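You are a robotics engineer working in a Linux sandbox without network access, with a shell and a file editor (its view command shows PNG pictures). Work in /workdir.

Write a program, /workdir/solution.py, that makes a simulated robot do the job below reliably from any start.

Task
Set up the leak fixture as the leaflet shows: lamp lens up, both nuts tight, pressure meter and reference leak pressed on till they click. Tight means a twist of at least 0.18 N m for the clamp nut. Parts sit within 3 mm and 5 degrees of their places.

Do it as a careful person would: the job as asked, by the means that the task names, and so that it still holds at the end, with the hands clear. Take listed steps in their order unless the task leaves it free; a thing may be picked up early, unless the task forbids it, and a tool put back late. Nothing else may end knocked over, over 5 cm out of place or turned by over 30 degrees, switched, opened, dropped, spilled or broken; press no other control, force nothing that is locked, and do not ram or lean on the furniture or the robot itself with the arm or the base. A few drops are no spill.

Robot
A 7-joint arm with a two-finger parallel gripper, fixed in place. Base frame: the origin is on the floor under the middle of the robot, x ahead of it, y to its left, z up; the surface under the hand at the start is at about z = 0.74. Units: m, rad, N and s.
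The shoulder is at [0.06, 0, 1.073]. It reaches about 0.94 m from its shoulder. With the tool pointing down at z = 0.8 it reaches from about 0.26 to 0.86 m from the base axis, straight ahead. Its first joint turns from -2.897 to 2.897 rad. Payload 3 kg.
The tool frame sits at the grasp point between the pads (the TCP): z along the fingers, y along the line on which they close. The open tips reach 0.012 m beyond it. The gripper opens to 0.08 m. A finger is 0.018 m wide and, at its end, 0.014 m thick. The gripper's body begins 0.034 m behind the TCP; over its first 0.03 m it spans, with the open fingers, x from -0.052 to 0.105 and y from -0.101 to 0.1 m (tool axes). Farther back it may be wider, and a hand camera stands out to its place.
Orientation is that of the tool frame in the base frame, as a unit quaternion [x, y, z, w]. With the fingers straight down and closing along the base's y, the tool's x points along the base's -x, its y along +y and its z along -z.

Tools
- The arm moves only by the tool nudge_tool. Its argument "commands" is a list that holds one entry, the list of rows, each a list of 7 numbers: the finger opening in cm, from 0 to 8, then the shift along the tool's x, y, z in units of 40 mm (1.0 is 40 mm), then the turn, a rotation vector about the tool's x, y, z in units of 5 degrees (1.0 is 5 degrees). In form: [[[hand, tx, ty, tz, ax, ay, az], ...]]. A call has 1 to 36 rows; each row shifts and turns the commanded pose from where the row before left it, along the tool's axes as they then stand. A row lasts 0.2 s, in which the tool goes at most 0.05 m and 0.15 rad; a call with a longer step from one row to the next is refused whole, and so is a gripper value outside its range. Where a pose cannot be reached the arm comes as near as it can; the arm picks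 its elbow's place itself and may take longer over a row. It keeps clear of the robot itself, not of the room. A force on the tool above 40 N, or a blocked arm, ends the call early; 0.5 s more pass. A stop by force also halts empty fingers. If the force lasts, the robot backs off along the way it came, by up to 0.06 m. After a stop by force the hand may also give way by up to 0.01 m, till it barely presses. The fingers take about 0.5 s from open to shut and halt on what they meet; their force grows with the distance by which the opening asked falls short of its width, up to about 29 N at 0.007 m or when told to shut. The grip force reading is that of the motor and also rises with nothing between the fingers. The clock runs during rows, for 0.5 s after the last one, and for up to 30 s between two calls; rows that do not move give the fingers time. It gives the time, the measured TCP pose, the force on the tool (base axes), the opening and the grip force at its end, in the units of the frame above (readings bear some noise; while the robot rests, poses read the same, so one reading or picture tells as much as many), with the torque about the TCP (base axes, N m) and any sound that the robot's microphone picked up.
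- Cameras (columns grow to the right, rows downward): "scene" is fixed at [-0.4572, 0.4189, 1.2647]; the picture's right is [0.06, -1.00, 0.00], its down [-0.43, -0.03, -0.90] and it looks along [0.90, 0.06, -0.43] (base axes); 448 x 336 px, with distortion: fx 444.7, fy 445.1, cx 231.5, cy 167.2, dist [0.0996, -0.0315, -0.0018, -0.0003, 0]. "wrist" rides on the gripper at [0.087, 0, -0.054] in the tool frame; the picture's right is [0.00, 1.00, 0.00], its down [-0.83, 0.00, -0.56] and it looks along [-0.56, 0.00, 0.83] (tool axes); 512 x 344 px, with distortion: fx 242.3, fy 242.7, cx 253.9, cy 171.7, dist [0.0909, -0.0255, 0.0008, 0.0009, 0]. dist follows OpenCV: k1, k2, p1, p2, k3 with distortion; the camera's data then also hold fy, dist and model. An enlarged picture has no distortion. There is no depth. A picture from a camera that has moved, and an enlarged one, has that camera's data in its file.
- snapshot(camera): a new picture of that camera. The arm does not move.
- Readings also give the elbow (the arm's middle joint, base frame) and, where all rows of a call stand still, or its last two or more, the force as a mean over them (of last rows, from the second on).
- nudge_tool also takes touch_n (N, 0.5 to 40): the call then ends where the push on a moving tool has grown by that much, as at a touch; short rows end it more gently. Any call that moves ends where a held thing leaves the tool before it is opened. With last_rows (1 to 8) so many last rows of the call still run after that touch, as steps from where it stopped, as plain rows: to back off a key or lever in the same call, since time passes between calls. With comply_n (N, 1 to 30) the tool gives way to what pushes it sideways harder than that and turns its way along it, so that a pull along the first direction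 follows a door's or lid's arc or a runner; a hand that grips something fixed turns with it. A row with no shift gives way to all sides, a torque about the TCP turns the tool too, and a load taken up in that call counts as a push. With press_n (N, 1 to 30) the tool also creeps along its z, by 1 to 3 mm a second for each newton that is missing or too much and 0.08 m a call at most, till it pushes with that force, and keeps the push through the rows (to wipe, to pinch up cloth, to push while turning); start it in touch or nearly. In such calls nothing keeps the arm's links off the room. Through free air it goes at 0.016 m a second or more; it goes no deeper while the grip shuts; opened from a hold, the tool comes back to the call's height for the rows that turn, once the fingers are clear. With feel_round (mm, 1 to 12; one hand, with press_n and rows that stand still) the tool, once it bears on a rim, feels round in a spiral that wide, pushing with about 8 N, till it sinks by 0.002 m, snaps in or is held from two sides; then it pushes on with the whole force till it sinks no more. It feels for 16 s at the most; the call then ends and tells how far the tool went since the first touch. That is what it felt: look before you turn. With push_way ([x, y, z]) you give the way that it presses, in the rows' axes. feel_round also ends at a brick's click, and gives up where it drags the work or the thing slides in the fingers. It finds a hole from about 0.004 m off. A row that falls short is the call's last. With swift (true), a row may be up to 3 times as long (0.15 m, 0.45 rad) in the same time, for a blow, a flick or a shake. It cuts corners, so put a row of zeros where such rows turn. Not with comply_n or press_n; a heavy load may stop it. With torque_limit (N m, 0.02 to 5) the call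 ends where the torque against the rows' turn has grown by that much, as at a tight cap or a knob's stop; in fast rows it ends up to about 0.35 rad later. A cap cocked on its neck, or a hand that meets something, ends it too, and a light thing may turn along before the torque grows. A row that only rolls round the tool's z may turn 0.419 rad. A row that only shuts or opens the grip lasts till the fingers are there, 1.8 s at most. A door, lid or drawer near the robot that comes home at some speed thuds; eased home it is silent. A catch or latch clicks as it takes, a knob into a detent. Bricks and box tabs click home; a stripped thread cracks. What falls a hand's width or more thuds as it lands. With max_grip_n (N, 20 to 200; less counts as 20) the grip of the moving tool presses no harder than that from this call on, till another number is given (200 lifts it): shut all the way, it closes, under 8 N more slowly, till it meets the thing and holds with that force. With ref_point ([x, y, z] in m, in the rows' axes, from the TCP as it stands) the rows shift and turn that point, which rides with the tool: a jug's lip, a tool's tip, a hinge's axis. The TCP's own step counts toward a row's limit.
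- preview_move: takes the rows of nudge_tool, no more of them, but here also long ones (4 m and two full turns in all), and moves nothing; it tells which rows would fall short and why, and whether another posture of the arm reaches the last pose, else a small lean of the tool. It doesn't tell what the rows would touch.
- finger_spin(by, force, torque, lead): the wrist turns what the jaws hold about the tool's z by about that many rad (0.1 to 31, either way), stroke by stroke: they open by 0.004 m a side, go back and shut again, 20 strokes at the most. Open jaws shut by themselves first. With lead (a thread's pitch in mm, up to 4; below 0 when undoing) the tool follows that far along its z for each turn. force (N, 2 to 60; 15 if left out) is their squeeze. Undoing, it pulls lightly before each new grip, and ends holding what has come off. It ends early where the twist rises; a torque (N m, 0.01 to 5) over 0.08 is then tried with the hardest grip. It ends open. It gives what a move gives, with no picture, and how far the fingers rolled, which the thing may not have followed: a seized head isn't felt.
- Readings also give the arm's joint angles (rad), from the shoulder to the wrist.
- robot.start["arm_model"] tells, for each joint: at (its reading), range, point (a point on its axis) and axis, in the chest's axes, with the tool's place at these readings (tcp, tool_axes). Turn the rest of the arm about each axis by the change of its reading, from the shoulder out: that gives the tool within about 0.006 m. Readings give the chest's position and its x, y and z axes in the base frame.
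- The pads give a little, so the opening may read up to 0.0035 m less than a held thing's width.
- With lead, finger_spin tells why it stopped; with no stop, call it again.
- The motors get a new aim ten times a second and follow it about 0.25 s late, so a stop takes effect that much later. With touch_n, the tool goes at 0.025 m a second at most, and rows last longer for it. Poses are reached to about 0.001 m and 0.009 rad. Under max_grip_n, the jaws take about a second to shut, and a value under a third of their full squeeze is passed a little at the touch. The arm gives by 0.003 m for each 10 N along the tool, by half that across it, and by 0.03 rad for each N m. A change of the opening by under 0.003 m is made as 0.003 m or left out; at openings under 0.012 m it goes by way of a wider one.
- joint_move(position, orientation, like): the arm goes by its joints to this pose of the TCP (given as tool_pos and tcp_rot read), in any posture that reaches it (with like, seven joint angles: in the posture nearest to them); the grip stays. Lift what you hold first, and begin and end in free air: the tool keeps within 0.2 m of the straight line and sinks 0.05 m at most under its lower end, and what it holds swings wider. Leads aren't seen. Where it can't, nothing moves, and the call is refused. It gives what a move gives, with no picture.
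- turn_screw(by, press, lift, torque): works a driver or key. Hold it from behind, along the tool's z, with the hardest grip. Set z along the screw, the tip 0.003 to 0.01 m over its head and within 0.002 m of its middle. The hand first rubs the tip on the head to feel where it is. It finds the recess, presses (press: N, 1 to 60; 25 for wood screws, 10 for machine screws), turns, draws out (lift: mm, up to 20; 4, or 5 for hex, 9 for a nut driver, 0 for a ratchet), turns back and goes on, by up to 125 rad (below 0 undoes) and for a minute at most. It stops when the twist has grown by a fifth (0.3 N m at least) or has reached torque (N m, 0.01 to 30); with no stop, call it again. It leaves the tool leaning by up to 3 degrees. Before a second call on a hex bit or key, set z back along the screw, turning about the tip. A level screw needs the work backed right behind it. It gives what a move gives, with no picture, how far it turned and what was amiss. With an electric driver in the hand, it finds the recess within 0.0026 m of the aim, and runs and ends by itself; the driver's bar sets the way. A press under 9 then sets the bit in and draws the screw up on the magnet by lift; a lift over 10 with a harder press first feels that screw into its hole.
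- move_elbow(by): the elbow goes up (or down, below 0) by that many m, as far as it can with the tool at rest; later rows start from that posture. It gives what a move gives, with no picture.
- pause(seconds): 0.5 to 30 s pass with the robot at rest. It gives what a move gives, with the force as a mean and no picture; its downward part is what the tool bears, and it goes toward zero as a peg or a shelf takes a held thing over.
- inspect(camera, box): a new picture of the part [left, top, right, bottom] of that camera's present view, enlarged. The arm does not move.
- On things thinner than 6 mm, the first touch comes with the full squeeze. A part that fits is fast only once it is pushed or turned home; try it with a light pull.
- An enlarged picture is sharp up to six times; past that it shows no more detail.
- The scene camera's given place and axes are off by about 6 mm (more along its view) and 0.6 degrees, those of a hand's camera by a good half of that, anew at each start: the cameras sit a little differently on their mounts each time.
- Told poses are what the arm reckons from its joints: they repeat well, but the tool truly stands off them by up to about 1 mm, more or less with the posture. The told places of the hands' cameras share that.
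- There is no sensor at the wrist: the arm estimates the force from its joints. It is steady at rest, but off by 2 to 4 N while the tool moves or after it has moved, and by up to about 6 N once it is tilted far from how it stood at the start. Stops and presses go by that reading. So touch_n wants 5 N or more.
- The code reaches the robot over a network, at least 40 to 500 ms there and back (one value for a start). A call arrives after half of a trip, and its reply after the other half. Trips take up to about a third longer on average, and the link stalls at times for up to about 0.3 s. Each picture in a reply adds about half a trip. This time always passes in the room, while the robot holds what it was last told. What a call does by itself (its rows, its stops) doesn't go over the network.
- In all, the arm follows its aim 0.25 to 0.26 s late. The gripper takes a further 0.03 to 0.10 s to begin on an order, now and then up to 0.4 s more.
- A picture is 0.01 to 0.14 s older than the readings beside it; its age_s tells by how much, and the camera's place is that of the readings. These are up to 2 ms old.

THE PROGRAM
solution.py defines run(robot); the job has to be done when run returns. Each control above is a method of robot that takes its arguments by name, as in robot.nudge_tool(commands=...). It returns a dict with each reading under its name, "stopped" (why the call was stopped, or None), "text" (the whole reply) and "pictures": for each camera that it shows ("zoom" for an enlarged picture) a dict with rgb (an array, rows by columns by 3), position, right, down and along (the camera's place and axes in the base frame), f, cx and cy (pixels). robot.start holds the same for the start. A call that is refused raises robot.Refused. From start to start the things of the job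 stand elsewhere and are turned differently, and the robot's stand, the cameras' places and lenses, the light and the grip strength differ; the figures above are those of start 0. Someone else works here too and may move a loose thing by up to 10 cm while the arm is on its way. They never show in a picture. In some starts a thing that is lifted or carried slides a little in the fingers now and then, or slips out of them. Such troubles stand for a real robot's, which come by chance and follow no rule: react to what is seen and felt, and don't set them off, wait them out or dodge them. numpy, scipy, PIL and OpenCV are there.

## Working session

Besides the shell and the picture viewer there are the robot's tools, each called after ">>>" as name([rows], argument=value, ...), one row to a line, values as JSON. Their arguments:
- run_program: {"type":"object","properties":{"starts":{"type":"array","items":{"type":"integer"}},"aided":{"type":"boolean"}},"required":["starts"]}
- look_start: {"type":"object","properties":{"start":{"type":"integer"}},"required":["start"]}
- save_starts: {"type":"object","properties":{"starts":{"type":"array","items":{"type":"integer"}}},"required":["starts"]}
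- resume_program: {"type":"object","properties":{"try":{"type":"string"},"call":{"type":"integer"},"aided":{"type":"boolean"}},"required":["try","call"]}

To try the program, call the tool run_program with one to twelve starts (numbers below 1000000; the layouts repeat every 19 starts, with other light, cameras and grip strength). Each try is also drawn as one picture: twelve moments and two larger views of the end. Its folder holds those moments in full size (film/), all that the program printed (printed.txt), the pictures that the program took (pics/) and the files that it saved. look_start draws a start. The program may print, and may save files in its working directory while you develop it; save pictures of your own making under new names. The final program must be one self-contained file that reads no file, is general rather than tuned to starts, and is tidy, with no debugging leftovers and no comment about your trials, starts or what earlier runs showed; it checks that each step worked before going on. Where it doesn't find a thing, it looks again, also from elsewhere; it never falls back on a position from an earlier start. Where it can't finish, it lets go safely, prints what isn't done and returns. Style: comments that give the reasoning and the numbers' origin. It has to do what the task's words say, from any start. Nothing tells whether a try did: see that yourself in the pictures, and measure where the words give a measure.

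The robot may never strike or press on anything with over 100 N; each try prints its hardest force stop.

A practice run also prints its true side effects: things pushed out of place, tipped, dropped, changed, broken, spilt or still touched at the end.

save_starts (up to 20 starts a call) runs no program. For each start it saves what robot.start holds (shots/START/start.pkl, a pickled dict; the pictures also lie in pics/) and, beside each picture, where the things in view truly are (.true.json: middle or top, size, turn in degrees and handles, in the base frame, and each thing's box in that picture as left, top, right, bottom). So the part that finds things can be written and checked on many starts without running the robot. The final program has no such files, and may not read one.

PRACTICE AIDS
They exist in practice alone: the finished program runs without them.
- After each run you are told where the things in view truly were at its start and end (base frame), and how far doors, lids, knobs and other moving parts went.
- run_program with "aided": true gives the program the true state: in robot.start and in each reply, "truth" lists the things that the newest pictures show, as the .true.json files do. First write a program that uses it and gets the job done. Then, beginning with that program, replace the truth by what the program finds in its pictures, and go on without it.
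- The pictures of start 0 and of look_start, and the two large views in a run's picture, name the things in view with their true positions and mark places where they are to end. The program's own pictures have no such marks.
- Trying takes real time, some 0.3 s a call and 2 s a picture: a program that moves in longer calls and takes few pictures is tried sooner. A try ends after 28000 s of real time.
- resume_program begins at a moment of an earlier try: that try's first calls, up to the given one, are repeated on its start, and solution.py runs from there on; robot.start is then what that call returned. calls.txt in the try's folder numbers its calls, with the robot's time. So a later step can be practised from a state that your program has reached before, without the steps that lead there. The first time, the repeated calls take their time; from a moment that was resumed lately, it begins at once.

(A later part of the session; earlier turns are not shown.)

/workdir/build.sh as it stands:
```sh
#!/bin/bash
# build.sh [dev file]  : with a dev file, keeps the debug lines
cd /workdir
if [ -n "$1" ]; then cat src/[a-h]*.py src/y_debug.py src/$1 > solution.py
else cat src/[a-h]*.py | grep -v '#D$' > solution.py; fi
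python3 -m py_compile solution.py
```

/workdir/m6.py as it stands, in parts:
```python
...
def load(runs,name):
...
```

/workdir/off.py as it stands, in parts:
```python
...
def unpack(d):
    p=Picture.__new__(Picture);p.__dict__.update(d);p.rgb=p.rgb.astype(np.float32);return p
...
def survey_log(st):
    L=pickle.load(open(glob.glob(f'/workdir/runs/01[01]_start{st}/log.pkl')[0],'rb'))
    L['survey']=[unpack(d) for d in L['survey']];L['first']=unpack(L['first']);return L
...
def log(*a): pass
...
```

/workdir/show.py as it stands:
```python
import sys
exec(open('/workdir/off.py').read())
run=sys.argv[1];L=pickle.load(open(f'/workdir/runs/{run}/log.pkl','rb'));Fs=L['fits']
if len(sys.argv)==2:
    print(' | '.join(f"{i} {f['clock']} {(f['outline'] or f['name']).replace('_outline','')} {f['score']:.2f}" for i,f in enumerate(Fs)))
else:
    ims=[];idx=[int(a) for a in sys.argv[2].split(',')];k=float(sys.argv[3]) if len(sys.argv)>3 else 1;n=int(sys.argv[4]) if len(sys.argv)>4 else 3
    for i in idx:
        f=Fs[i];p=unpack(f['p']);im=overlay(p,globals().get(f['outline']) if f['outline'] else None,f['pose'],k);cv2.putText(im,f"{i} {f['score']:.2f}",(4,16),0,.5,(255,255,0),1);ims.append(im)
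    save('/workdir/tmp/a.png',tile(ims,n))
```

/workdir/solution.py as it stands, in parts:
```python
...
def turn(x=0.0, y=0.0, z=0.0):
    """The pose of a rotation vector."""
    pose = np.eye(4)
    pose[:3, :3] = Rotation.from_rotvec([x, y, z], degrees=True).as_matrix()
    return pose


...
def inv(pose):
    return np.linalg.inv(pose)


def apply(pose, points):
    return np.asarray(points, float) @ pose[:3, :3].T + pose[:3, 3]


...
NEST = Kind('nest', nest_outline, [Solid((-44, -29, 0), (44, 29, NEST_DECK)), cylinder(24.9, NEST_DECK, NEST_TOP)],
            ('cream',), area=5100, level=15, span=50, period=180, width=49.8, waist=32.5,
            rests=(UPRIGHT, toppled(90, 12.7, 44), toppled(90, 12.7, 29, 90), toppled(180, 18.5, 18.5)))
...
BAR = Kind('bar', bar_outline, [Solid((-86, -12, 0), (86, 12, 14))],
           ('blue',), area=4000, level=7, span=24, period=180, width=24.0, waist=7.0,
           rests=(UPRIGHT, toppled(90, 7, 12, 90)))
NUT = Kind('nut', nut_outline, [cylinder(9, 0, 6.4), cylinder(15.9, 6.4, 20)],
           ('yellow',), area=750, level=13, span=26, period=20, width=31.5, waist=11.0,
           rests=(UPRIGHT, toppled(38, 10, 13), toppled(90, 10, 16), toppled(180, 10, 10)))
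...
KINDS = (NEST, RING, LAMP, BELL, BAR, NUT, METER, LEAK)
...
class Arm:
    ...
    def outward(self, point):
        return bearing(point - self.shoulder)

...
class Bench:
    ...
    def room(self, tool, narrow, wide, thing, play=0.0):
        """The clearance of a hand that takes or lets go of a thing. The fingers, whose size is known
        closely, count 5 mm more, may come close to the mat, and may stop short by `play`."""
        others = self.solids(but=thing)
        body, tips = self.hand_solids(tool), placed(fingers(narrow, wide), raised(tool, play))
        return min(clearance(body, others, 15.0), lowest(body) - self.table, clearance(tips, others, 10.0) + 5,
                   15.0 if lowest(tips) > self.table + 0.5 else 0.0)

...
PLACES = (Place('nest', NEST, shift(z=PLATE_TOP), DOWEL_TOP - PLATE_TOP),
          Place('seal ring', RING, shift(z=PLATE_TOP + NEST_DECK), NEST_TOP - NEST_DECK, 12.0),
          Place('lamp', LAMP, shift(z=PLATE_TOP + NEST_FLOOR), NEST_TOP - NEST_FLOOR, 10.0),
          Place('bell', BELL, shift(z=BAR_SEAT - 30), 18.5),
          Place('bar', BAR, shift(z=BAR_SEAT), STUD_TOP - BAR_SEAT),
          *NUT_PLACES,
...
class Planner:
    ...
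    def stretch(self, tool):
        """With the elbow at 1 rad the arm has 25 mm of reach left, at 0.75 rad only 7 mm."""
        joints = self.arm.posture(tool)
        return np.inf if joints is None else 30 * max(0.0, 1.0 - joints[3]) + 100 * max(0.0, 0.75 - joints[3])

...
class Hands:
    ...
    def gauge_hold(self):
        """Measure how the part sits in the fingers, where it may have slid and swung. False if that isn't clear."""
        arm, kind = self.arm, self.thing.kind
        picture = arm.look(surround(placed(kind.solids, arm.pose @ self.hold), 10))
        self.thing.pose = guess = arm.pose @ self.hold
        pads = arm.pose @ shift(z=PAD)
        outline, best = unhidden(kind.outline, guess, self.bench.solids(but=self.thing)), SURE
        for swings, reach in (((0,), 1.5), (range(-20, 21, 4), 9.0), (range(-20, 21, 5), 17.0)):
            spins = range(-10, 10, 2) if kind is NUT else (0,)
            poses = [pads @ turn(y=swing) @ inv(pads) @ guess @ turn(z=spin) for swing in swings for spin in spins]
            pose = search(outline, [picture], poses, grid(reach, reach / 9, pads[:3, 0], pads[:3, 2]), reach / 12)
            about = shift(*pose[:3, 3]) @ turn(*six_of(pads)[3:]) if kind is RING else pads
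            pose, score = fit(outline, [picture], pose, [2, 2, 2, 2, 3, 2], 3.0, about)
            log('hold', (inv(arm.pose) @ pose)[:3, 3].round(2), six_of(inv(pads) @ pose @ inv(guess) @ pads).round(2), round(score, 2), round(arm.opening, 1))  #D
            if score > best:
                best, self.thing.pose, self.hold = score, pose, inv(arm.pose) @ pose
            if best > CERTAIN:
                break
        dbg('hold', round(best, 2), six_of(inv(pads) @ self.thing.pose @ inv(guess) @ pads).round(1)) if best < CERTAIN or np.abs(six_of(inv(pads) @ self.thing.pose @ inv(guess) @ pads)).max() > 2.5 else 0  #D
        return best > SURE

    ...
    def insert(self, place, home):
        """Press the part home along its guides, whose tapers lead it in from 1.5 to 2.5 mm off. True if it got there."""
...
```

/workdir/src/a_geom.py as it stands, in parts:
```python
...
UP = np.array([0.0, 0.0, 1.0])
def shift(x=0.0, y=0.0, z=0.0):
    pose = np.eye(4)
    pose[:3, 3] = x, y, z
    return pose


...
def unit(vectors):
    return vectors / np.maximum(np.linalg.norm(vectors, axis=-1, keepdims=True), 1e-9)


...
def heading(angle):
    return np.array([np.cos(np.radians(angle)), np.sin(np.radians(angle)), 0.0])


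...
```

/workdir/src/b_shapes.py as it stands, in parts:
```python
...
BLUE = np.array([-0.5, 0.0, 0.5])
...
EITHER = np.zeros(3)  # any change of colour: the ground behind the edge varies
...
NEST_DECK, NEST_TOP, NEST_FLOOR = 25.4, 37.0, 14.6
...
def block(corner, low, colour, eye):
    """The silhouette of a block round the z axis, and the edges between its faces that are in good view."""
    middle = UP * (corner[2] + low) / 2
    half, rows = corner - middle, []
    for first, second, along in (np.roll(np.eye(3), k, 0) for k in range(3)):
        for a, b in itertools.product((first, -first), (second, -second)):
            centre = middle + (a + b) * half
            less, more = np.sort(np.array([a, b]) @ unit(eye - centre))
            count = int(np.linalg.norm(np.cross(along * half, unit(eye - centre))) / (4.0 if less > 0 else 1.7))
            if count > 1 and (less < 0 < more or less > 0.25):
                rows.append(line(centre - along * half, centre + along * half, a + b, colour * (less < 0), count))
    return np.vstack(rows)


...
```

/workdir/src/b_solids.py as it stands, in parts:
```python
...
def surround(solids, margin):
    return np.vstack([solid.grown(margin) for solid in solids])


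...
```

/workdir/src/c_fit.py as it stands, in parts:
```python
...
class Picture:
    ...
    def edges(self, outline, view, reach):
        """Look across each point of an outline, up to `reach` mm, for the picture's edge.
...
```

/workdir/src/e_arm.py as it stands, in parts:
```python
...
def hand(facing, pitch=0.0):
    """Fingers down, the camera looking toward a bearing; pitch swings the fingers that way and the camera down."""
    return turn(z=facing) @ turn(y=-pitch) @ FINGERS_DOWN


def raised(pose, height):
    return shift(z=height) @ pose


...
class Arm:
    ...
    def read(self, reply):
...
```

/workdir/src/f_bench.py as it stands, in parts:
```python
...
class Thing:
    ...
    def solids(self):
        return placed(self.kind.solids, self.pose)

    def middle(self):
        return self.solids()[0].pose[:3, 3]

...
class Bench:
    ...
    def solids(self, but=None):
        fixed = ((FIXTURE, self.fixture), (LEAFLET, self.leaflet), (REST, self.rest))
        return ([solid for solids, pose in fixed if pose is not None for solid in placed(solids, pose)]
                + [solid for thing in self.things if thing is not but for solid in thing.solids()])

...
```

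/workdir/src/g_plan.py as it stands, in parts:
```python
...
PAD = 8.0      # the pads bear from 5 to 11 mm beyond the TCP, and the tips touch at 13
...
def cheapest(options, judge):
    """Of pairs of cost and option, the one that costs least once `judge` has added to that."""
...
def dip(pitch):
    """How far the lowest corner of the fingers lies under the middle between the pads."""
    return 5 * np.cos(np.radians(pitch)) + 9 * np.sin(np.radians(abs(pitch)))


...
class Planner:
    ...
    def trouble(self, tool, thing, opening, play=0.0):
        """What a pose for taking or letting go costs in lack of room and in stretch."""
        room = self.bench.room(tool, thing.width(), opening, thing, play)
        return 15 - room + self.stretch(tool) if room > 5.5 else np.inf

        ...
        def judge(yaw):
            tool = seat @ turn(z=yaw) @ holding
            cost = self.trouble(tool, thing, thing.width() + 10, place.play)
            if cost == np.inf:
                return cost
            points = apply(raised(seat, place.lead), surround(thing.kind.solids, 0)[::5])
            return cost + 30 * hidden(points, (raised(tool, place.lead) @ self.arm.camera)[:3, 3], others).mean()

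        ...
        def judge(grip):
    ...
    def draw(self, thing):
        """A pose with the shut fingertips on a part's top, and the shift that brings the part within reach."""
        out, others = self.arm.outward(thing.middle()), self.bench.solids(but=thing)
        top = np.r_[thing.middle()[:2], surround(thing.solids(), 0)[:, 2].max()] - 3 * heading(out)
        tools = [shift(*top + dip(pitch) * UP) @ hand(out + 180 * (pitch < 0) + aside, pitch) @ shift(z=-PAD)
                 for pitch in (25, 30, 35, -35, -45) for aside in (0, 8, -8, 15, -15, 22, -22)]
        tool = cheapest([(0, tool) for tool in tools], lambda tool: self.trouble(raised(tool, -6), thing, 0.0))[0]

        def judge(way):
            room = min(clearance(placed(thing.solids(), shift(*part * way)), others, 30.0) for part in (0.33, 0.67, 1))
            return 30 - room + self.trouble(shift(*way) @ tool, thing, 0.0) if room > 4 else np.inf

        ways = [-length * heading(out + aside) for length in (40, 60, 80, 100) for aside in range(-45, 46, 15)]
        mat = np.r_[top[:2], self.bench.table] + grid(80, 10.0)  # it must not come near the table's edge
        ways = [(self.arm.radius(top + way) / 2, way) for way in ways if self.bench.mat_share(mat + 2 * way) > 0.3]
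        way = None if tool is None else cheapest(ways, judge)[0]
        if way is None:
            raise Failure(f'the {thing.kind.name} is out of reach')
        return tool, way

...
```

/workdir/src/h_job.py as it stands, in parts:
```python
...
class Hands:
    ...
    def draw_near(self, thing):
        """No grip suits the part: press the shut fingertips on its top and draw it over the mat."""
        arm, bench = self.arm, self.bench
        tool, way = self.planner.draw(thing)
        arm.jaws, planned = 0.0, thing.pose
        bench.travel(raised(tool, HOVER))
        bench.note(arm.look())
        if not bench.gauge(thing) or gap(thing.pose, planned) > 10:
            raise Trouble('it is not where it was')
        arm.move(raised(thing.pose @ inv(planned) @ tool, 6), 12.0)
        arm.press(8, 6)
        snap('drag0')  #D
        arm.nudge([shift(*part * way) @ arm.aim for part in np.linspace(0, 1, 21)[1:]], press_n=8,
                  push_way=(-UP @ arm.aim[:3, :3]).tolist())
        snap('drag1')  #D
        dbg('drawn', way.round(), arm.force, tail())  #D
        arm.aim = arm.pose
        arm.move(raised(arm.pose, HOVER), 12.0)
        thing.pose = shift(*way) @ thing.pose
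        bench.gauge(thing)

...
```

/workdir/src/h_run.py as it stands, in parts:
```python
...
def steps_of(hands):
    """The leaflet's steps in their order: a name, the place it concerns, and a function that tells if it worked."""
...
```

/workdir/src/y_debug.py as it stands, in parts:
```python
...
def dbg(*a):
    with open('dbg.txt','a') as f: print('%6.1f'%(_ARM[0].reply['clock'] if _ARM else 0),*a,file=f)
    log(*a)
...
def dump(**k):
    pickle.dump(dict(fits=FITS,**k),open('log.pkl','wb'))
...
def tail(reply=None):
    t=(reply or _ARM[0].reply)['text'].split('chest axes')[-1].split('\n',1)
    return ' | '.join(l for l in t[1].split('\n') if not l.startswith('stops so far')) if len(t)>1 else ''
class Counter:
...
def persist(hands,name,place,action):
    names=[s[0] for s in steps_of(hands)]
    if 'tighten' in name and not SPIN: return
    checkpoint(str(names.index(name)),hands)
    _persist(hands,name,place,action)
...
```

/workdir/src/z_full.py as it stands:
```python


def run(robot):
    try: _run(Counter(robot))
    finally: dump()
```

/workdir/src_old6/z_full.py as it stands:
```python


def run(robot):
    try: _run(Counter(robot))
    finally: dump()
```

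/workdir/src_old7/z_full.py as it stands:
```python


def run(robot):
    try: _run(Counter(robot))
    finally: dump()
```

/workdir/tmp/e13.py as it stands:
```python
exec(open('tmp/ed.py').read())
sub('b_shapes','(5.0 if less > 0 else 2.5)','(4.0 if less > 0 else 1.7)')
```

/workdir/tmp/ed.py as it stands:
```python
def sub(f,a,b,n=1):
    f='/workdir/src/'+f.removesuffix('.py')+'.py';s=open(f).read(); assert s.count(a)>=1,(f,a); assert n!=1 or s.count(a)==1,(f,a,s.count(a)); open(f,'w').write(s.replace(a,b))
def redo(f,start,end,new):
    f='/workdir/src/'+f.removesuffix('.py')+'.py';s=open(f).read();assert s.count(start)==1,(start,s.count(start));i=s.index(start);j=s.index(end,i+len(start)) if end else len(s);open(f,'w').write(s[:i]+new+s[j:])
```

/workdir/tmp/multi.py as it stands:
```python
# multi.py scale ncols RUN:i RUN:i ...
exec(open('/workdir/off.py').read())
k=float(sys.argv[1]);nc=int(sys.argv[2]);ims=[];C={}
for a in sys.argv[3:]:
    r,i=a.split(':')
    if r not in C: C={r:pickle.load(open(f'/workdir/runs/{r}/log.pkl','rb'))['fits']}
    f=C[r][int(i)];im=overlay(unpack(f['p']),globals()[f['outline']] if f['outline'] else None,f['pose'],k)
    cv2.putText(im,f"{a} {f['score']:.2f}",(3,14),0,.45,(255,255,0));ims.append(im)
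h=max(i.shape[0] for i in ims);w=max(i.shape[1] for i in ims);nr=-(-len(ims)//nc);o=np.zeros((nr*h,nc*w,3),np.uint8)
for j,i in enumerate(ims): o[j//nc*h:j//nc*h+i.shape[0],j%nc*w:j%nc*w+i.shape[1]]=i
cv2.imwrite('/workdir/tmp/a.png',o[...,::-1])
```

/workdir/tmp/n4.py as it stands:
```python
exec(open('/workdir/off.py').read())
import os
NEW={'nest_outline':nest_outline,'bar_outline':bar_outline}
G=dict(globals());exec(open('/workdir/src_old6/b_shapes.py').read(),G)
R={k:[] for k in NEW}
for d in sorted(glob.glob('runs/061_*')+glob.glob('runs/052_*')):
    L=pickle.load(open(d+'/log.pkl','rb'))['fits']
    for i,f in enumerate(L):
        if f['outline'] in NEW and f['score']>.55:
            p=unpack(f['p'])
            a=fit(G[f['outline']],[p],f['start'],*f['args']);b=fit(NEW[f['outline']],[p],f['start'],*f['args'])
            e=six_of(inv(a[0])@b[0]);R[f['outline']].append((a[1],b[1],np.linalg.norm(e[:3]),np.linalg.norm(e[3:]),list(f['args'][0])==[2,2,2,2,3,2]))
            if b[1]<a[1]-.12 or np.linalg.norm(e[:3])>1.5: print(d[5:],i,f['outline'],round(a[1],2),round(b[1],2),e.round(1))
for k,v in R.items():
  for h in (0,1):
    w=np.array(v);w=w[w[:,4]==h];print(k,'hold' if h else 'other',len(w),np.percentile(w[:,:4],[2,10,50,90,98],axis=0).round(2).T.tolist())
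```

View /workdir/tmp/a.png

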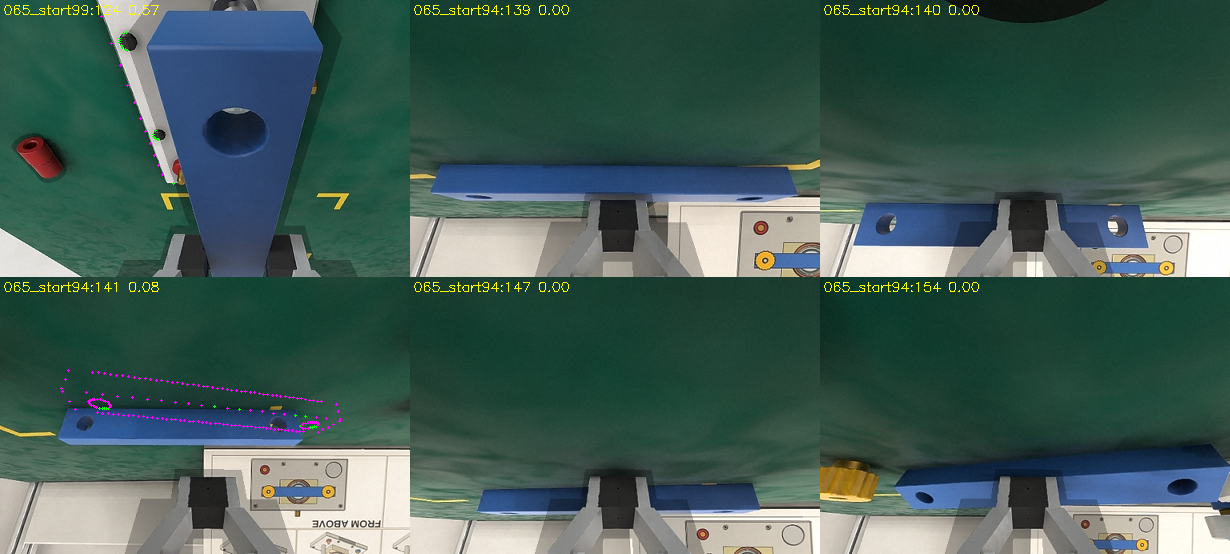

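```bash
cd /workdir; grep -A1 drawn runs/04[0-9]*/dbg.txt runs/05[0-9]*/dbg.txt runs/061*/dbg.txt | grep -v '^--' | cut -c6-110 | head -24; cat > tmp/e14.py <<'EOF'
exec(open('tmp/ed.py').read())
redo('g_plan','''        top = np.r_[thing.middle()[:2], surround''','''        def judge(way):''','''        top = np.r_[thing.middle()[:2], surround(thing.solids(), 0)[:, 2].max()]
        # The leaning tips bear 5 mm short of the pads' middle. Best on the part's middle: near an edge they may tip it up.
        tools = [(2 * short, shift(*top + (5 - short) * heading(out) + dip(pitch) * UP)
                  @ hand(out + 180 * (pitch < 0) + aside, pitch) @ shift(z=-PAD))
                 for short in (0, 4, 8) for pitch in (25, 30, 35, -35, -45) for aside in (0, 8, -8, 15, -15, 22, -22)]
        tool = cheapest(tools, lambda tool: self.trouble(raised(tool, -6), thing, 0.0))[0]

''')
sub('h_job',"dbg('drawn', way.round(), arm.force, tail())","dbg('drawn', way.round(), arm.force, arm.joints[3], (tool[:3,3]-planned[:3,3]).round(), tail())")
EOF
python3 tmp/e14.py; cat > src/z_t.py <<'EOF'


def run(robot):
    hands=Hands(Bench(Arm(Counter(robot))))
    try:
        S=steps_of(hands)
        for s in (S[0],S[5]): persist(hands,*s)
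    finally: dump()
EOF
./build.sh z_t.py
```

```text
052_start73/dbg.txt: 172.2 drawn [-33. -94.  -0.] [0.8 1.1 8.6] 
052_start73/dbg.txt- 174.7 gauge bar [ 1.3 -5.4 -0.1  0.   0.  13.4] 0.98
052_start75/dbg.txt: 190.7 drawn [-79.   9.  -0.] [ 2.9 -2.8  7.4] 
052_start75/dbg.txt- 192.8 gauge bar [-3.4 -3.   0.2  0.   0.   1. ] 0.99
054_start9/dbg.txt: 167.8 drawn [-29. -28.  -0.] [-1.8  0.6  0.7] 
054_start9/dbg.txt- 168.9 gauge lamp [  0.6  -3.2  19.7 164.5   0.   -0. ] 0.32
061_start92/dbg.txt: 188.6 drawn [-33. -94.  -0.] [0.7 1.2 6.6] 
061_start92/dbg.txt- 191.1 gauge bar [ 0.9 -6.1 -0.2  0.   0.   6.3] 1.0
```

>>> run_program(starts=[94,18,37])

```text
start 94: the program ran to its end; ended at 76 s after 57 calls; force stops 0; side effects: none; picture: runs/066_start94/film.png
truly, at the start (base frame, m): nylon nest middle [0.413, 0.63, 0.758], turned -141.0 degrees; seal ring middle [0.362, 0.726, 0.755], turned 169.0 degrees; deck lamp middle [0.534, 0.578, 0.757], turned -4.0 degrees; test bell middle [0.344, 0.492, 0.755], turned -43.0 degrees; clamp bar middle [0.86, 0.35, 0.747], turned 129.0 degrees; pressure meter middle [0.692, 0.468, 0.759], turned 31.0 degrees; reference leak middle [0.709, 0.188, 0.751], turned 24.0 degrees; clamp nut middle [0.53, 0.126, 0.75], turned -129.0 degrees; clamp nut middle [0.826, 0.22, 0.75], turned -48.0 degrees
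truly, at the end (base frame, m): nylon nest middle [0.413, 0.63, 0.758], turned -141.0 degrees; seal ring middle [0.362, 0.726, 0.755], turned 169.0 degrees; deck lamp middle [0.534, 0.578, 0.757], turned -4.0 degrees; test bell middle [0.344, 0.492, 0.755], turned -43.0 degrees; clamp bar middle [0.577, 0.435, 0.829], turned 135.0 degrees; pressure meter middle [0.692, 0.468, 0.759], turned 31.0 degrees; reference leak middle [0.709, 0.188, 0.751], turned 24.0 degrees; clamp nut middle [0.53, 0.126, 0.75], turned -129.0 degrees; clamp nut middle [0.826, 0.22, 0.75], turned -48.0 degrees; leaflet middle [0.815, 0.634, 0.873], turned -51.0 degrees; seal rest middle [0.362, 0.726, 0.746], turned 79.0 degrees

start 18: the program ran to its end; ended at 104 s after 75 calls; force stops 0; side effects: none; picture: runs/066_start18/film.png
truly, at the start (base frame, m): nylon nest middle [0.413, 0.63, 0.758], turned -141.0 degrees; seal ring middle [0.362, 0.726, 0.755], turned 169.0 degrees; deck lamp middle [0.534, 0.578, 0.757], turned -4.0 degrees; test bell middle [0.344, 0.492, 0.755], turned -43.0 degrees; clamp bar middle [0.86, 0.35, 0.747], turned 129.0 degrees; pressure meter middle [0.692, 0.468, 0.759], turned 31.0 degrees; reference leak middle [0.709, 0.188, 0.751], turned 24.0 degrees; clamp nut middle [0.53, 0.126, 0.75], turned -129.0 degrees; clamp nut middle [0.826, 0.22, 0.75], turned -48.0 degrees
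truly, at the end (base frame, m): nylon nest middle [0.413, 0.63, 0.758], turned -141.0 degrees; seal ring middle [0.362, 0.726, 0.755], turned 169.0 degrees; deck lamp middle [0.534, 0.578, 0.757], turned -4.0 degrees; test bell middle [0.344, 0.492, 0.755], turned -43.0 degrees; clamp bar middle [0.577, 0.435, 0.829], turned -45.0 degrees; pressure meter middle [0.692, 0.468, 0.759], turned 31.0 degrees; reference leak middle [0.709, 0.188, 0.751], turned 24.0 degrees; clamp nut middle [0.53, 0.126, 0.75], turned -129.0 degrees; clamp nut middle [0.826, 0.22, 0.75], turned -48.0 degrees; leaflet middle [0.815, 0.634, 0.873], turned -51.0 degrees; seal rest middle [0.362, 0.726, 0.746], turned 79.0 degrees
fit the bar: it slipped out of the fingers

start 37: the program ran to its end; ended at 146 s after 83 calls; force stops 0; side effects: none; picture: runs/066_start37/film.png
truly, at the start (base frame, m): nylon nest middle [0.413, 0.63, 0.758], turned -141.0 degrees; seal ring middle [0.362, 0.726, 0.755], turned 169.0 degrees; deck lamp middle [0.534, 0.578, 0.757], turned -4.0 degrees; test bell middle [0.344, 0.492, 0.755], turned -43.0 degrees; clamp bar middle [0.86, 0.35, 0.747], turned 129.0 degrees; pressure meter middle [0.692, 0.468, 0.759], turned 31.0 degrees; reference leak middle [0.709, 0.188, 0.751], turned 24.0 degrees; clamp nut middle [0.53, 0.126, 0.75], turned -129.0 degrees; clamp nut middle [0.826, 0.22, 0.75], turned -48.0 degrees
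truly, at the end (base frame, m): nylon nest middle [0.413, 0.63, 0.758], turned -141.0 degrees; seal ring middle [0.362, 0.726, 0.755], turned 169.0 degrees; deck lamp middle [0.534, 0.578, 0.757], turned -4.0 degrees; test bell middle [0.344, 0.492, 0.755], turned -43.0 degrees; clamp bar middle [0.577, 0.435, 0.829], turned 135.0 degrees; pressure meter middle [0.692, 0.468, 0.759], turned 31.0 degrees; reference leak middle [0.709, 0.188, 0.751], turned 24.0 degrees; clamp nut middle [0.53, 0.126, 0.75], turned -129.0 degrees; clamp nut middle [0.826, 0.22, 0.75], turned -48.0 degrees; leaflet middle [0.815, 0.634, 0.873], turned -51.0 degrees; seal rest middle [0.362, 0.726, 0.746], turned 79.0 degrees
fit the bar: it is not where it was
```

```bash
cd /workdir; for s in 94 18 37; do grep -E "drawn|gauge|plan|TROU|aside|unbent" runs/066_start$s/dbg.txt | cut -c1-120; echo; done
```

```text
  38.5 gauge bar [-2.1  0.4  2.7  0.   0.   0.2] 1.0
  47.8 drawn [-79. -12.  -0.] [3.7 1.  7.6] 1.435 [-6. -4. 30.] 
  49.9 gauge bar [-1.8 -3.1  0.1  0.   0.   2.1] 1.0
  49.9 plan bar True (15, 180, 0) 0 15 r 801
  55.0 gauge bar [-1.4  0.4 -0.1  0.   0.   0. ] 0.98

  38.2 gauge bar [-1.1 -0.6  0.6  0.   0.   0.1] 1.0
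  47.1 drawn [-79. -12.  -0.] [3.  1.  7.2] 1.422 [-2. -2. 30.] 
  49.2 gauge bar [-1.3 -3.4  0.2  0.   0.   0.7] 1.0
  49.2 plan bar True (15, 180, 0) 0 16 r 800
  54.2 gauge bar [-0.2  0.3 -0.4  0.   0.  -0.2] 1.0
  61.9 TROUBLE it slipped out of the fingers
  70.3 plan bar True (-15, 0, 0) 0 24 r 801
  76.5 gauge bar [-0.6  0.2  0.8  0.   0.  -0. ] 0.99

  57.0 gauge bar [ 4.4  0.5  0.5  0.   0.  -0. ] 0.45
  57.0 TROUBLE it is not where it was
  76.7 gauge bar [-2.1 -0.5  0.8  0.   0.   0.4] 1.0
  87.4 drawn [-79. -12.  -0.] [5.7 2.4 7.3] 1.403 [-6. -4. 30.] 
  90.0 gauge bar [ -2.1 -13.6  -1.1   0.    0.    1.4] 0.0
  99.9 gauge bar [-2.1 -0.5  0.7  0.   0.   0.3] 1.0
 110.6 drawn [-91. -41.  -0.] [1.3 2.4 6.3] 1.618 [ 1. -0. 30.] 
 113.4 gauge bar [ -4.2 -10.    0.1   0.    0.   -1.1] 1.0
 113.4 plan bar True (0, 180, 0) 0 4 r 764
 118.9 gauge bar [-0.7  0.4 -0.1  0.   0.  -0.2] 0.99
```

```bash
cd /workdir; cat > tmp/d1.py <<'EOF'
import sys,types
sys.path.insert(0,'/workdir')
import solution as S
from solution import *
class R:
    start=None;Refused=Exception
for run in ('066_start94','066_start37'):
    import pickle
    class U(pickle.Unpickler):
        def persistent_load(s,p): return {'robot':lambda k:None,'kind':lambda k:KINDS[k],'place':lambda k:PLACES[k],'class':lambda k:getattr(S,k)}[p[0]](p[1])
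    n,h=U(open(f'/workdir/runs/{run}/cp_5.pkl','rb')).load()
    b,P,arm=h.bench,h.planner,h.arm
    t=[t for t in b.things if t.kind is BAR][0]
    print(apply(inv(b.leaflet@turn(x=25)),t.middle()).round(), b.table, t.pose[2,3])
    out=arm.outward(t.middle());top=np.r_[t.middle()[:2],surround(t.solids(),0)[:,2].max()]
    for short in (0,4,8):
        for pitch in (25,30,35,-35,-45):
            row=[]
            for aside in (0,8,-8,15,-15):
                tool=raised(shift(*top+(5-short)*heading(out)+dip(pitch)*UP)@hand(out+180*(pitch<0)+aside,pitch)@shift(z=-PAD),-6)
                row.append((round(float(b.room(tool,24,0,t)),1),round(float(P.stretch(tool)),1)))
            print(short,pitch,row)
EOF
python3 tmp/d1.py 2>&1 | head -17
```

```text
[248. -47.   5.] 739.5238805993612 737.1055090588372
0 25 [(6.9, inf), (15.0, inf), (-2.2, inf), (15.0, inf), (-7.6, inf)]
0 30 [(-11.4, 23.6), (3.0, 26.8), (-16.2, 26.4), (10.2, inf), (-19.7, inf)]
0 35 [(-13.2, 6.4), (-11.0, 6.8), (-17.2, 6.8), (0.9, 9.6), (-22.1, 9.2)]
0 -35 [(-13.2, 6.5), (-11.0, 6.9), (-17.2, 7.0), (7.3, inf), (-22.1, 10.2)]
0 -45 [(-17.1, 3.0), (-15.5, inf), (-20.9, 3.6), (-8.5, inf), (-25.9, 4.5)]
4 25 [(5.1, inf), (15.0, inf), (-4.0, inf), (15.0, inf), (-9.7, inf)]
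4 30 [(-12.5, 10.7), (1.7, 13.0), (-16.3, 12.7), (10.2, 18.9), (-19.9, 18.4)]
4 35 [(-13.2, 4.5), (-11.3, 4.9), (-17.4, 4.9), (0.9, 5.9), (-22.4, 5.9)]
4 -35 [(-13.2, 4.6), (-11.3, 5.0), (-17.4, 5.1), (6.2, inf), (-22.4, 6.1)]
4 -45 [(-17.1, 1.7), (-15.3, inf), (-21.2, 2.2), (-9.1, inf), (-25.3, 3.2)]
8 25 [(3.6, inf), (15.0, inf), (-5.7, inf), (15.0, inf), (-11.4, inf)]
8 30 [(-13.0, 6.0), (0.5, 6.5), (-16.4, 6.4), (10.2, 7.7), (-20.1, 7.4)]
8 35 [(-13.2, 2.9), (-11.2, 3.3), (-17.5, 3.3), (0.9, 4.2), (-22.7, 4.2)]
8 -35 [(-13.2, 3.0), (-11.2, 3.4), (-17.5, 3.4), (5.4, inf), (-22.7, 4.3)]
8 -45 [(-17.1, 0.4), (-15.1, inf), (-21.4, 0.9), (-9.4, inf), (-25.1, 1.9)]
[267. -50.   7.] 738.6081368966237 738.8180433831179
```

```bash
cd /workdir; python3 show.py 066_start37 | tr '|' '\n' | grep -E " (57.0|76.7|87.4|90.0) " | tr '\n' '|'; i=$(python3 show.py 066_start37 | tr '|' '\n' | grep -E " 57.0 bar" | tail -1 | awk '{print $1}'); j=$(python3 show.py 066_start37 | tr '|' '\n' | grep -E " 90.0 bar" | tail -1 | awk '{print $1}');python3 tmp/multi.py 0.9 3 066_start37:$i 066_start37:$((j-1)) 066_start37:$j
```

```text
 118 57.0 bar 0.45 | 121 76.7 bar 1.00 | 123 87.4 drag1 0.00 | 124 90.0 bar 0.05 |
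```

View /workdir/tmp/a.png

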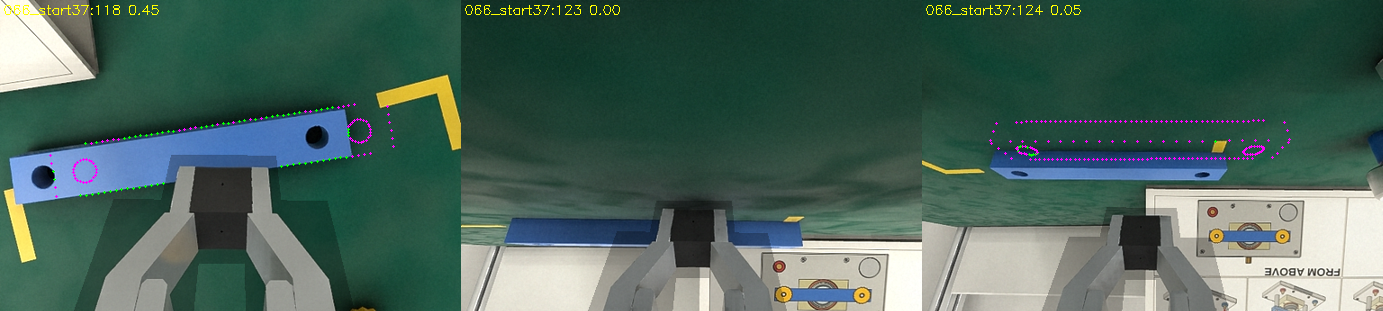

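```bash
cd /workdir; cat > tmp/e15.py <<'EOF'
exec(open('tmp/ed.py').read())
sub('b_shapes','''            count = int(np.linalg.norm(np.cross(along * half, unit(eye - centre))) / (4.0 if less > 0 else 1.7))
''','''            shown = min(1.0, 2 * np.linalg.norm(np.cross(along, unit(eye - centre))))  # next to nothing, end on
            count = int(shown * along @ half / (6.0 if less > 0 else 3.0)) + 1
''')
EOF
python3 tmp/e15.py; python3 tmp/n4.py; ./build.sh z_full.py
```

```text
061_start83 56 nest_outline 0.91 0.78 [-0.  -1.2 -0.3  0.   0.   0.7]
061_start83 57 nest_outline 0.88 0.8 [ 0.1 -1.9 -0.3 -0.2  0.   0.1]
061_start83 59 nest_outline 0.68 0.58 [ 1.7 -0.5  0.   0.3  1.2 -1.2]
061_start83 60 nest_outline 0.57 0.56 [ 1.8 -0.2  0.1  0.1  1.3 -0.9]
nest_outline other 129 [[0.88, 0.94, 0.98, 0.99, 1.0], [0.87, 0.93, 0.97, 1.0, 1.0], [0.03, 0.05, 0.09, 0.2, 0.42], [0.0, 0.01, 0.04, 0.09, 0.11]]
nest_outline hold 88 [[0.68, 0.9, 0.99, 1.0, 1.0], [0.65, 0.89, 0.95, 0.99, 1.0], [0.03, 0.05, 0.1, 0.22, 1.83], [0.02, 0.04, 0.09, 0.18, 1.31]]
bar_outline other 141 [[0.63, 0.77, 0.97, 1.0, 1.0], [0.6, 0.77, 0.97, 1.0, 1.0], [0.0, 0.0, 0.02, 0.11, 0.2], [0.0, 0.0, 0.01, 0.03, 0.15]]
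bar_outline hold 89 [[0.62, 0.73, 0.82, 1.0, 1.0], [0.64, 0.74, 0.85, 0.99, 1.0], [0.01, 0.02, 0.05, 0.18, 0.29], [0.01, 0.01, 0.05, 0.2, 0.3]]
```

```bash
cd /workdir; head -22 runs/061_start83/dbg.txt | cut -c1-110; python3 tmp/multi.py 0.8 3 061_start83:56 061_start83:57 061_start83:60
```

```text
   3.4 fixture [-1.05 -0.42 -0.24  0.    0.    0.06] 0.84
  32.3 plan nest False (25, 90) 0 12 r 860
  43.9 gauge nest [-3.4 -2.7 -0.4  0.   0.   0.1] 0.99
  51.5 closed 49.5 28.1 [0.  1.1 0.7]
  52.9 aside 0
  58.1 hold 0.68 [-4.3 -1.7  6.9  1.2  4.6  3.7]
  68.1 gauge nest [ 0.5  2.9  1.6  0.   0.  -7.8] 0.99
  68.1 plan nest True (0, 40) 0 2 r 697
  73.1 gauge nest [ 0.6  0.7 -0.4  0.   0.  -0.3] 0.98
  80.6 closed 49.5 28.4 [-1.2  2.   1.6]
  89.7 fixture [ 1.14 -0.55  0.88  0.    0.26  0.02] 0.94
  99.1 in [ 0.5 -0.7  0.3 -0.  -0.1  0.2] [-2.7 -0.4 11.6]
 103.8 PLACED nest [-0.1 -0.5  0.2 -0.1  0.1  0.3] 0.89
 103.8 plan seal ring True (1, 0, np.float64(1.5)) 0.0 10 r 575
 114.0 gauge seal ring [ 2.5  1.3 -1.4  0.   0.   0. ] 0.99
 126.7 closed 4.3 17.1 [-0.4  0.7  1. ]
 135.1 fixture [ 0.28  0.36 -0.06  0.11  0.01  0.05] 0.94
 144.8 hook 7.4 [ 0.4  1.  11.7  7.2  0.2  0.2]
 149.4 PLACED seal ring [-0.   0.7  0.6  0.1 -0.2 -0. ] 0.98
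 149.4 plan lamp True (0, 0) 0 2 r 527
 153.8 gauge lamp [ 2.1  0.7 -0.1  0.   0.   0. ] 0.99
 161.3 closed 41.0 27.8 [0.2 0.2 2.8]
```

View /workdir/tmp/a.png

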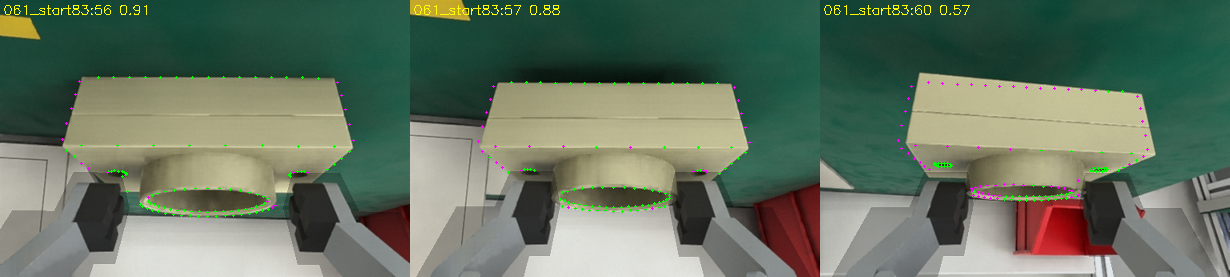

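```bash
cd /workdir; cat > tmp/n5.py <<'EOF'
exec(open('/workdir/off.py').read())
for name,ol in (('nest_outline',nest_outline),('bar_outline',bar_outline)):
  O={}
  for d in sorted(glob.glob('runs/061_*')+glob.glob('runs/052_*')):
    for i,f in enumerate(pickle.load(open(d+'/log.pkl','rb'))['fits']):
        if f['outline']==name and f['score']>.85:
            p=unpack(f['p']);view=inv(p.camera)@f['pose'];eye=inv(view)[:3,3]
            if np.linalg.norm(eye)>200: continue
            rows=block((44,29,NEST_DECK),0.5,EITHER,eye) if name[0]=='n' else block((85.9,12,13.9),0.4,BLUE,eye)
            for ax in range(3):
              for top in (0,1):
                r=rows[(np.abs(rows[:,3+ax])>.9)&((rows[:,2]>7)==top if ax<2 else top==0)]
                if not len(r): continue
                e=p.edges(lambda eye:r,view,1.5)
                if e and e[4].any(): O.setdefault((ax,top),[]).append(np.median(e[3][e[4]])/e[5])
  print(name,{k:(len(v),np.percentile(v,[10,50,90]).round(2).tolist()) for k,v in O.items()})
EOF
python3 tmp/n5.py
```

```text
nest_outline {(0, 0): (121, [-0.02, 0.02, 0.09]), (0, 1): (121, [-0.16, -0.01, 0.07]), (1, 0): (117, [0.02, 0.06, 0.14]), (1, 1): (121, [0.02, 0.06, 0.19]), (2, 0): (121, [-0.25, -0.19, -0.11])}
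bar_outline {(0, 0): (12, [-0.35, -0.0, 0.05]), (0, 1): (152, [-0.05, -0.0, 0.05]), (1, 1): (109, [-0.06, 0.03, 0.17]), (2, 0): (40, [-0.23, -0.12, -0.01]), (1, 0): (62, [-0.02, 0.02, 0.23])}
```

```bash
cd /workdir; cat > tmp/e16.py <<'EOF'
exec(open('tmp/ed.py').read())
sub('b_shapes','''            centre = middle + (a + b) * half
''','''            centre = middle + (a + b) * (half - 0.17 * along[2])  # the upright edges are a little rounded
''')
EOF
python3 tmp/e16.py; python3 tmp/n4.py; ./build.sh z_full.py; grep -E "^ *5[0-9]\." runs/061_start83/log.txt | grep -E "close|hold" | cut -c1-130
```

```text
061_start83 59 nest_outline 0.68 0.63 [ 1.5  0.3  0.1  0.3  1.1 -2.6]
061_start83 60 nest_outline 0.57 0.54 [ 1.8  0.3  0.2  0.1  1.4 -0.8]
nest_outline other 129 [[0.88, 0.94, 0.98, 0.99, 1.0], [0.87, 0.93, 0.97, 1.0, 1.0], [0.01, 0.02, 0.05, 0.21, 0.4], [0.0, 0.0, 0.03, 0.09, 0.12]]
nest_outline hold 88 [[0.68, 0.9, 0.99, 1.0, 1.0], [0.63, 0.9, 0.96, 0.99, 1.0], [0.01, 0.01, 0.03, 0.25, 1.41], [0.02, 0.04, 0.08, 0.18, 1.4]]
bar_outline other 141 [[0.63, 0.77, 0.97, 1.0, 1.0], [0.6, 0.78, 0.97, 1.0, 1.0], [0.0, 0.0, 0.02, 0.11, 0.21], [0.0, 0.0, 0.01, 0.03, 0.15]]
bar_outline hold 89 [[0.62, 0.73, 0.82, 1.0, 1.0], [0.64, 0.74, 0.87, 0.99, 1.0], [0.01, 0.02, 0.05, 0.18, 0.37], [0.01, 0.01, 0.04, 0.22, 0.48]]
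  51.5 closed 49.5 28.1 [0.  1.1 0.7]
  52.9 hold [15.32 -0.15 40.94] [ 0.16 -0.52 -0.12  0.08  0.73  0.12] 0.88 49.5
  58.1 hold [17.49 -0.14 43.07] [-0.63 -0.51  3.58  0.34  4.98  2.4 ] 0.55 48.4
  58.1 hold [13.6  -1.5  46.49] [-4.31 -1.74  6.88  1.22  4.58  3.73] 0.68 48.4
  58.1 hold [13.19 -1.51 46.9 ] [-4.83 -1.87  7.35  0.82  4.8   3.33] 0.57 48.4
  58.1 hold 0.68 [-4.3 -1.7  6.9  1.2  4.6  3.7]
```

```bash
cd /workdir; cat > tmp/e17.py <<'EOF'
exec(open('tmp/ed.py').read())
sub('h_job','spins = range(-10, 10, 2) if kind is NUT else (0,)','spins = range(-10, 10, 2) if kind in (NEST, NUT) else (0,)')
EOF
python3 tmp/e17.py; ./build.sh; wc solution.py; awk 'length>120{print FILENAME":"FNR": "length}' src/[a-h]*.py | while read l; do f=${l%%:*}; n=$(echo $l | cut -d: -f2); s=$(sed -n ${n}p $f); case "$s" in *'#D') ;; *) echo "$l";; esac; done; python3 - <<'EOF'
import ast,re,collections
src=open('/workdir/solution.py').read();t=ast.parse(src)
names=collections.Counter(re.findall(r'[A-Za-z_]\w*',re.sub(r'#.*','',src)))
defs=set()
for n in ast.walk(t):
    if isinstance(n,(ast.FunctionDef,ast.ClassDef)): defs.add(n.name)
    if isinstance(n,ast.Name) and isinstance(n.ctx,ast.Store): defs.add(n.id)
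    if isinstance(n,ast.Attribute) and isinstance(n.ctx,ast.Store): defs.add(n.attr)
    if isinstance(n,ast.arg): defs.add(n.arg)
print([d for d in defs if names[d]<2])
for f in ast.walk(t):
    if isinstance(f,ast.FunctionDef):
        st={n.id for n in ast.walk(f) if isinstance(n,ast.Name) and isinstance(n.ctx,ast.Store)}|{a.arg for a in f.args.args}
        ld={n.id for n in ast.walk(f) if isinstance(n,ast.Name) and isinstance(n.ctx,ast.Load)}
        if st-ld-{'_','self'}: print(f.name,st-ld-{'_','self'})
EOF
python3 -m pyflakes solution.py 2>&1 | head
```

```text
 1939 12765 99726 solution.py
src/b_shapes.py:186: 122
src/b_shapes.py:189: 123
src/c_fit.py:40: 121
src/d_find.py:95: 126
src/d_find.py:99: 122
src/d_find.py:107: 125
src/d_find.py:120: 124
src/e_arm.py:189: 122
src/e_arm.py:199: 125
src/f_bench.py:226: 123
src/f_bench.py:242: 123
src/g_plan.py:81: 121
src/g_plan.py:106: 125
src/g_plan.py:192: 126
src/g_plan.py:193: 121
src/g_plan.py:199: 123
src/h_job.py:52: 125
src/h_job.py:243: 121
src/h_job.py:280: 127
['run']
leaflet_outline {'eye'}
fetch {'cost'}
python3.13: No module named pyflakes
```

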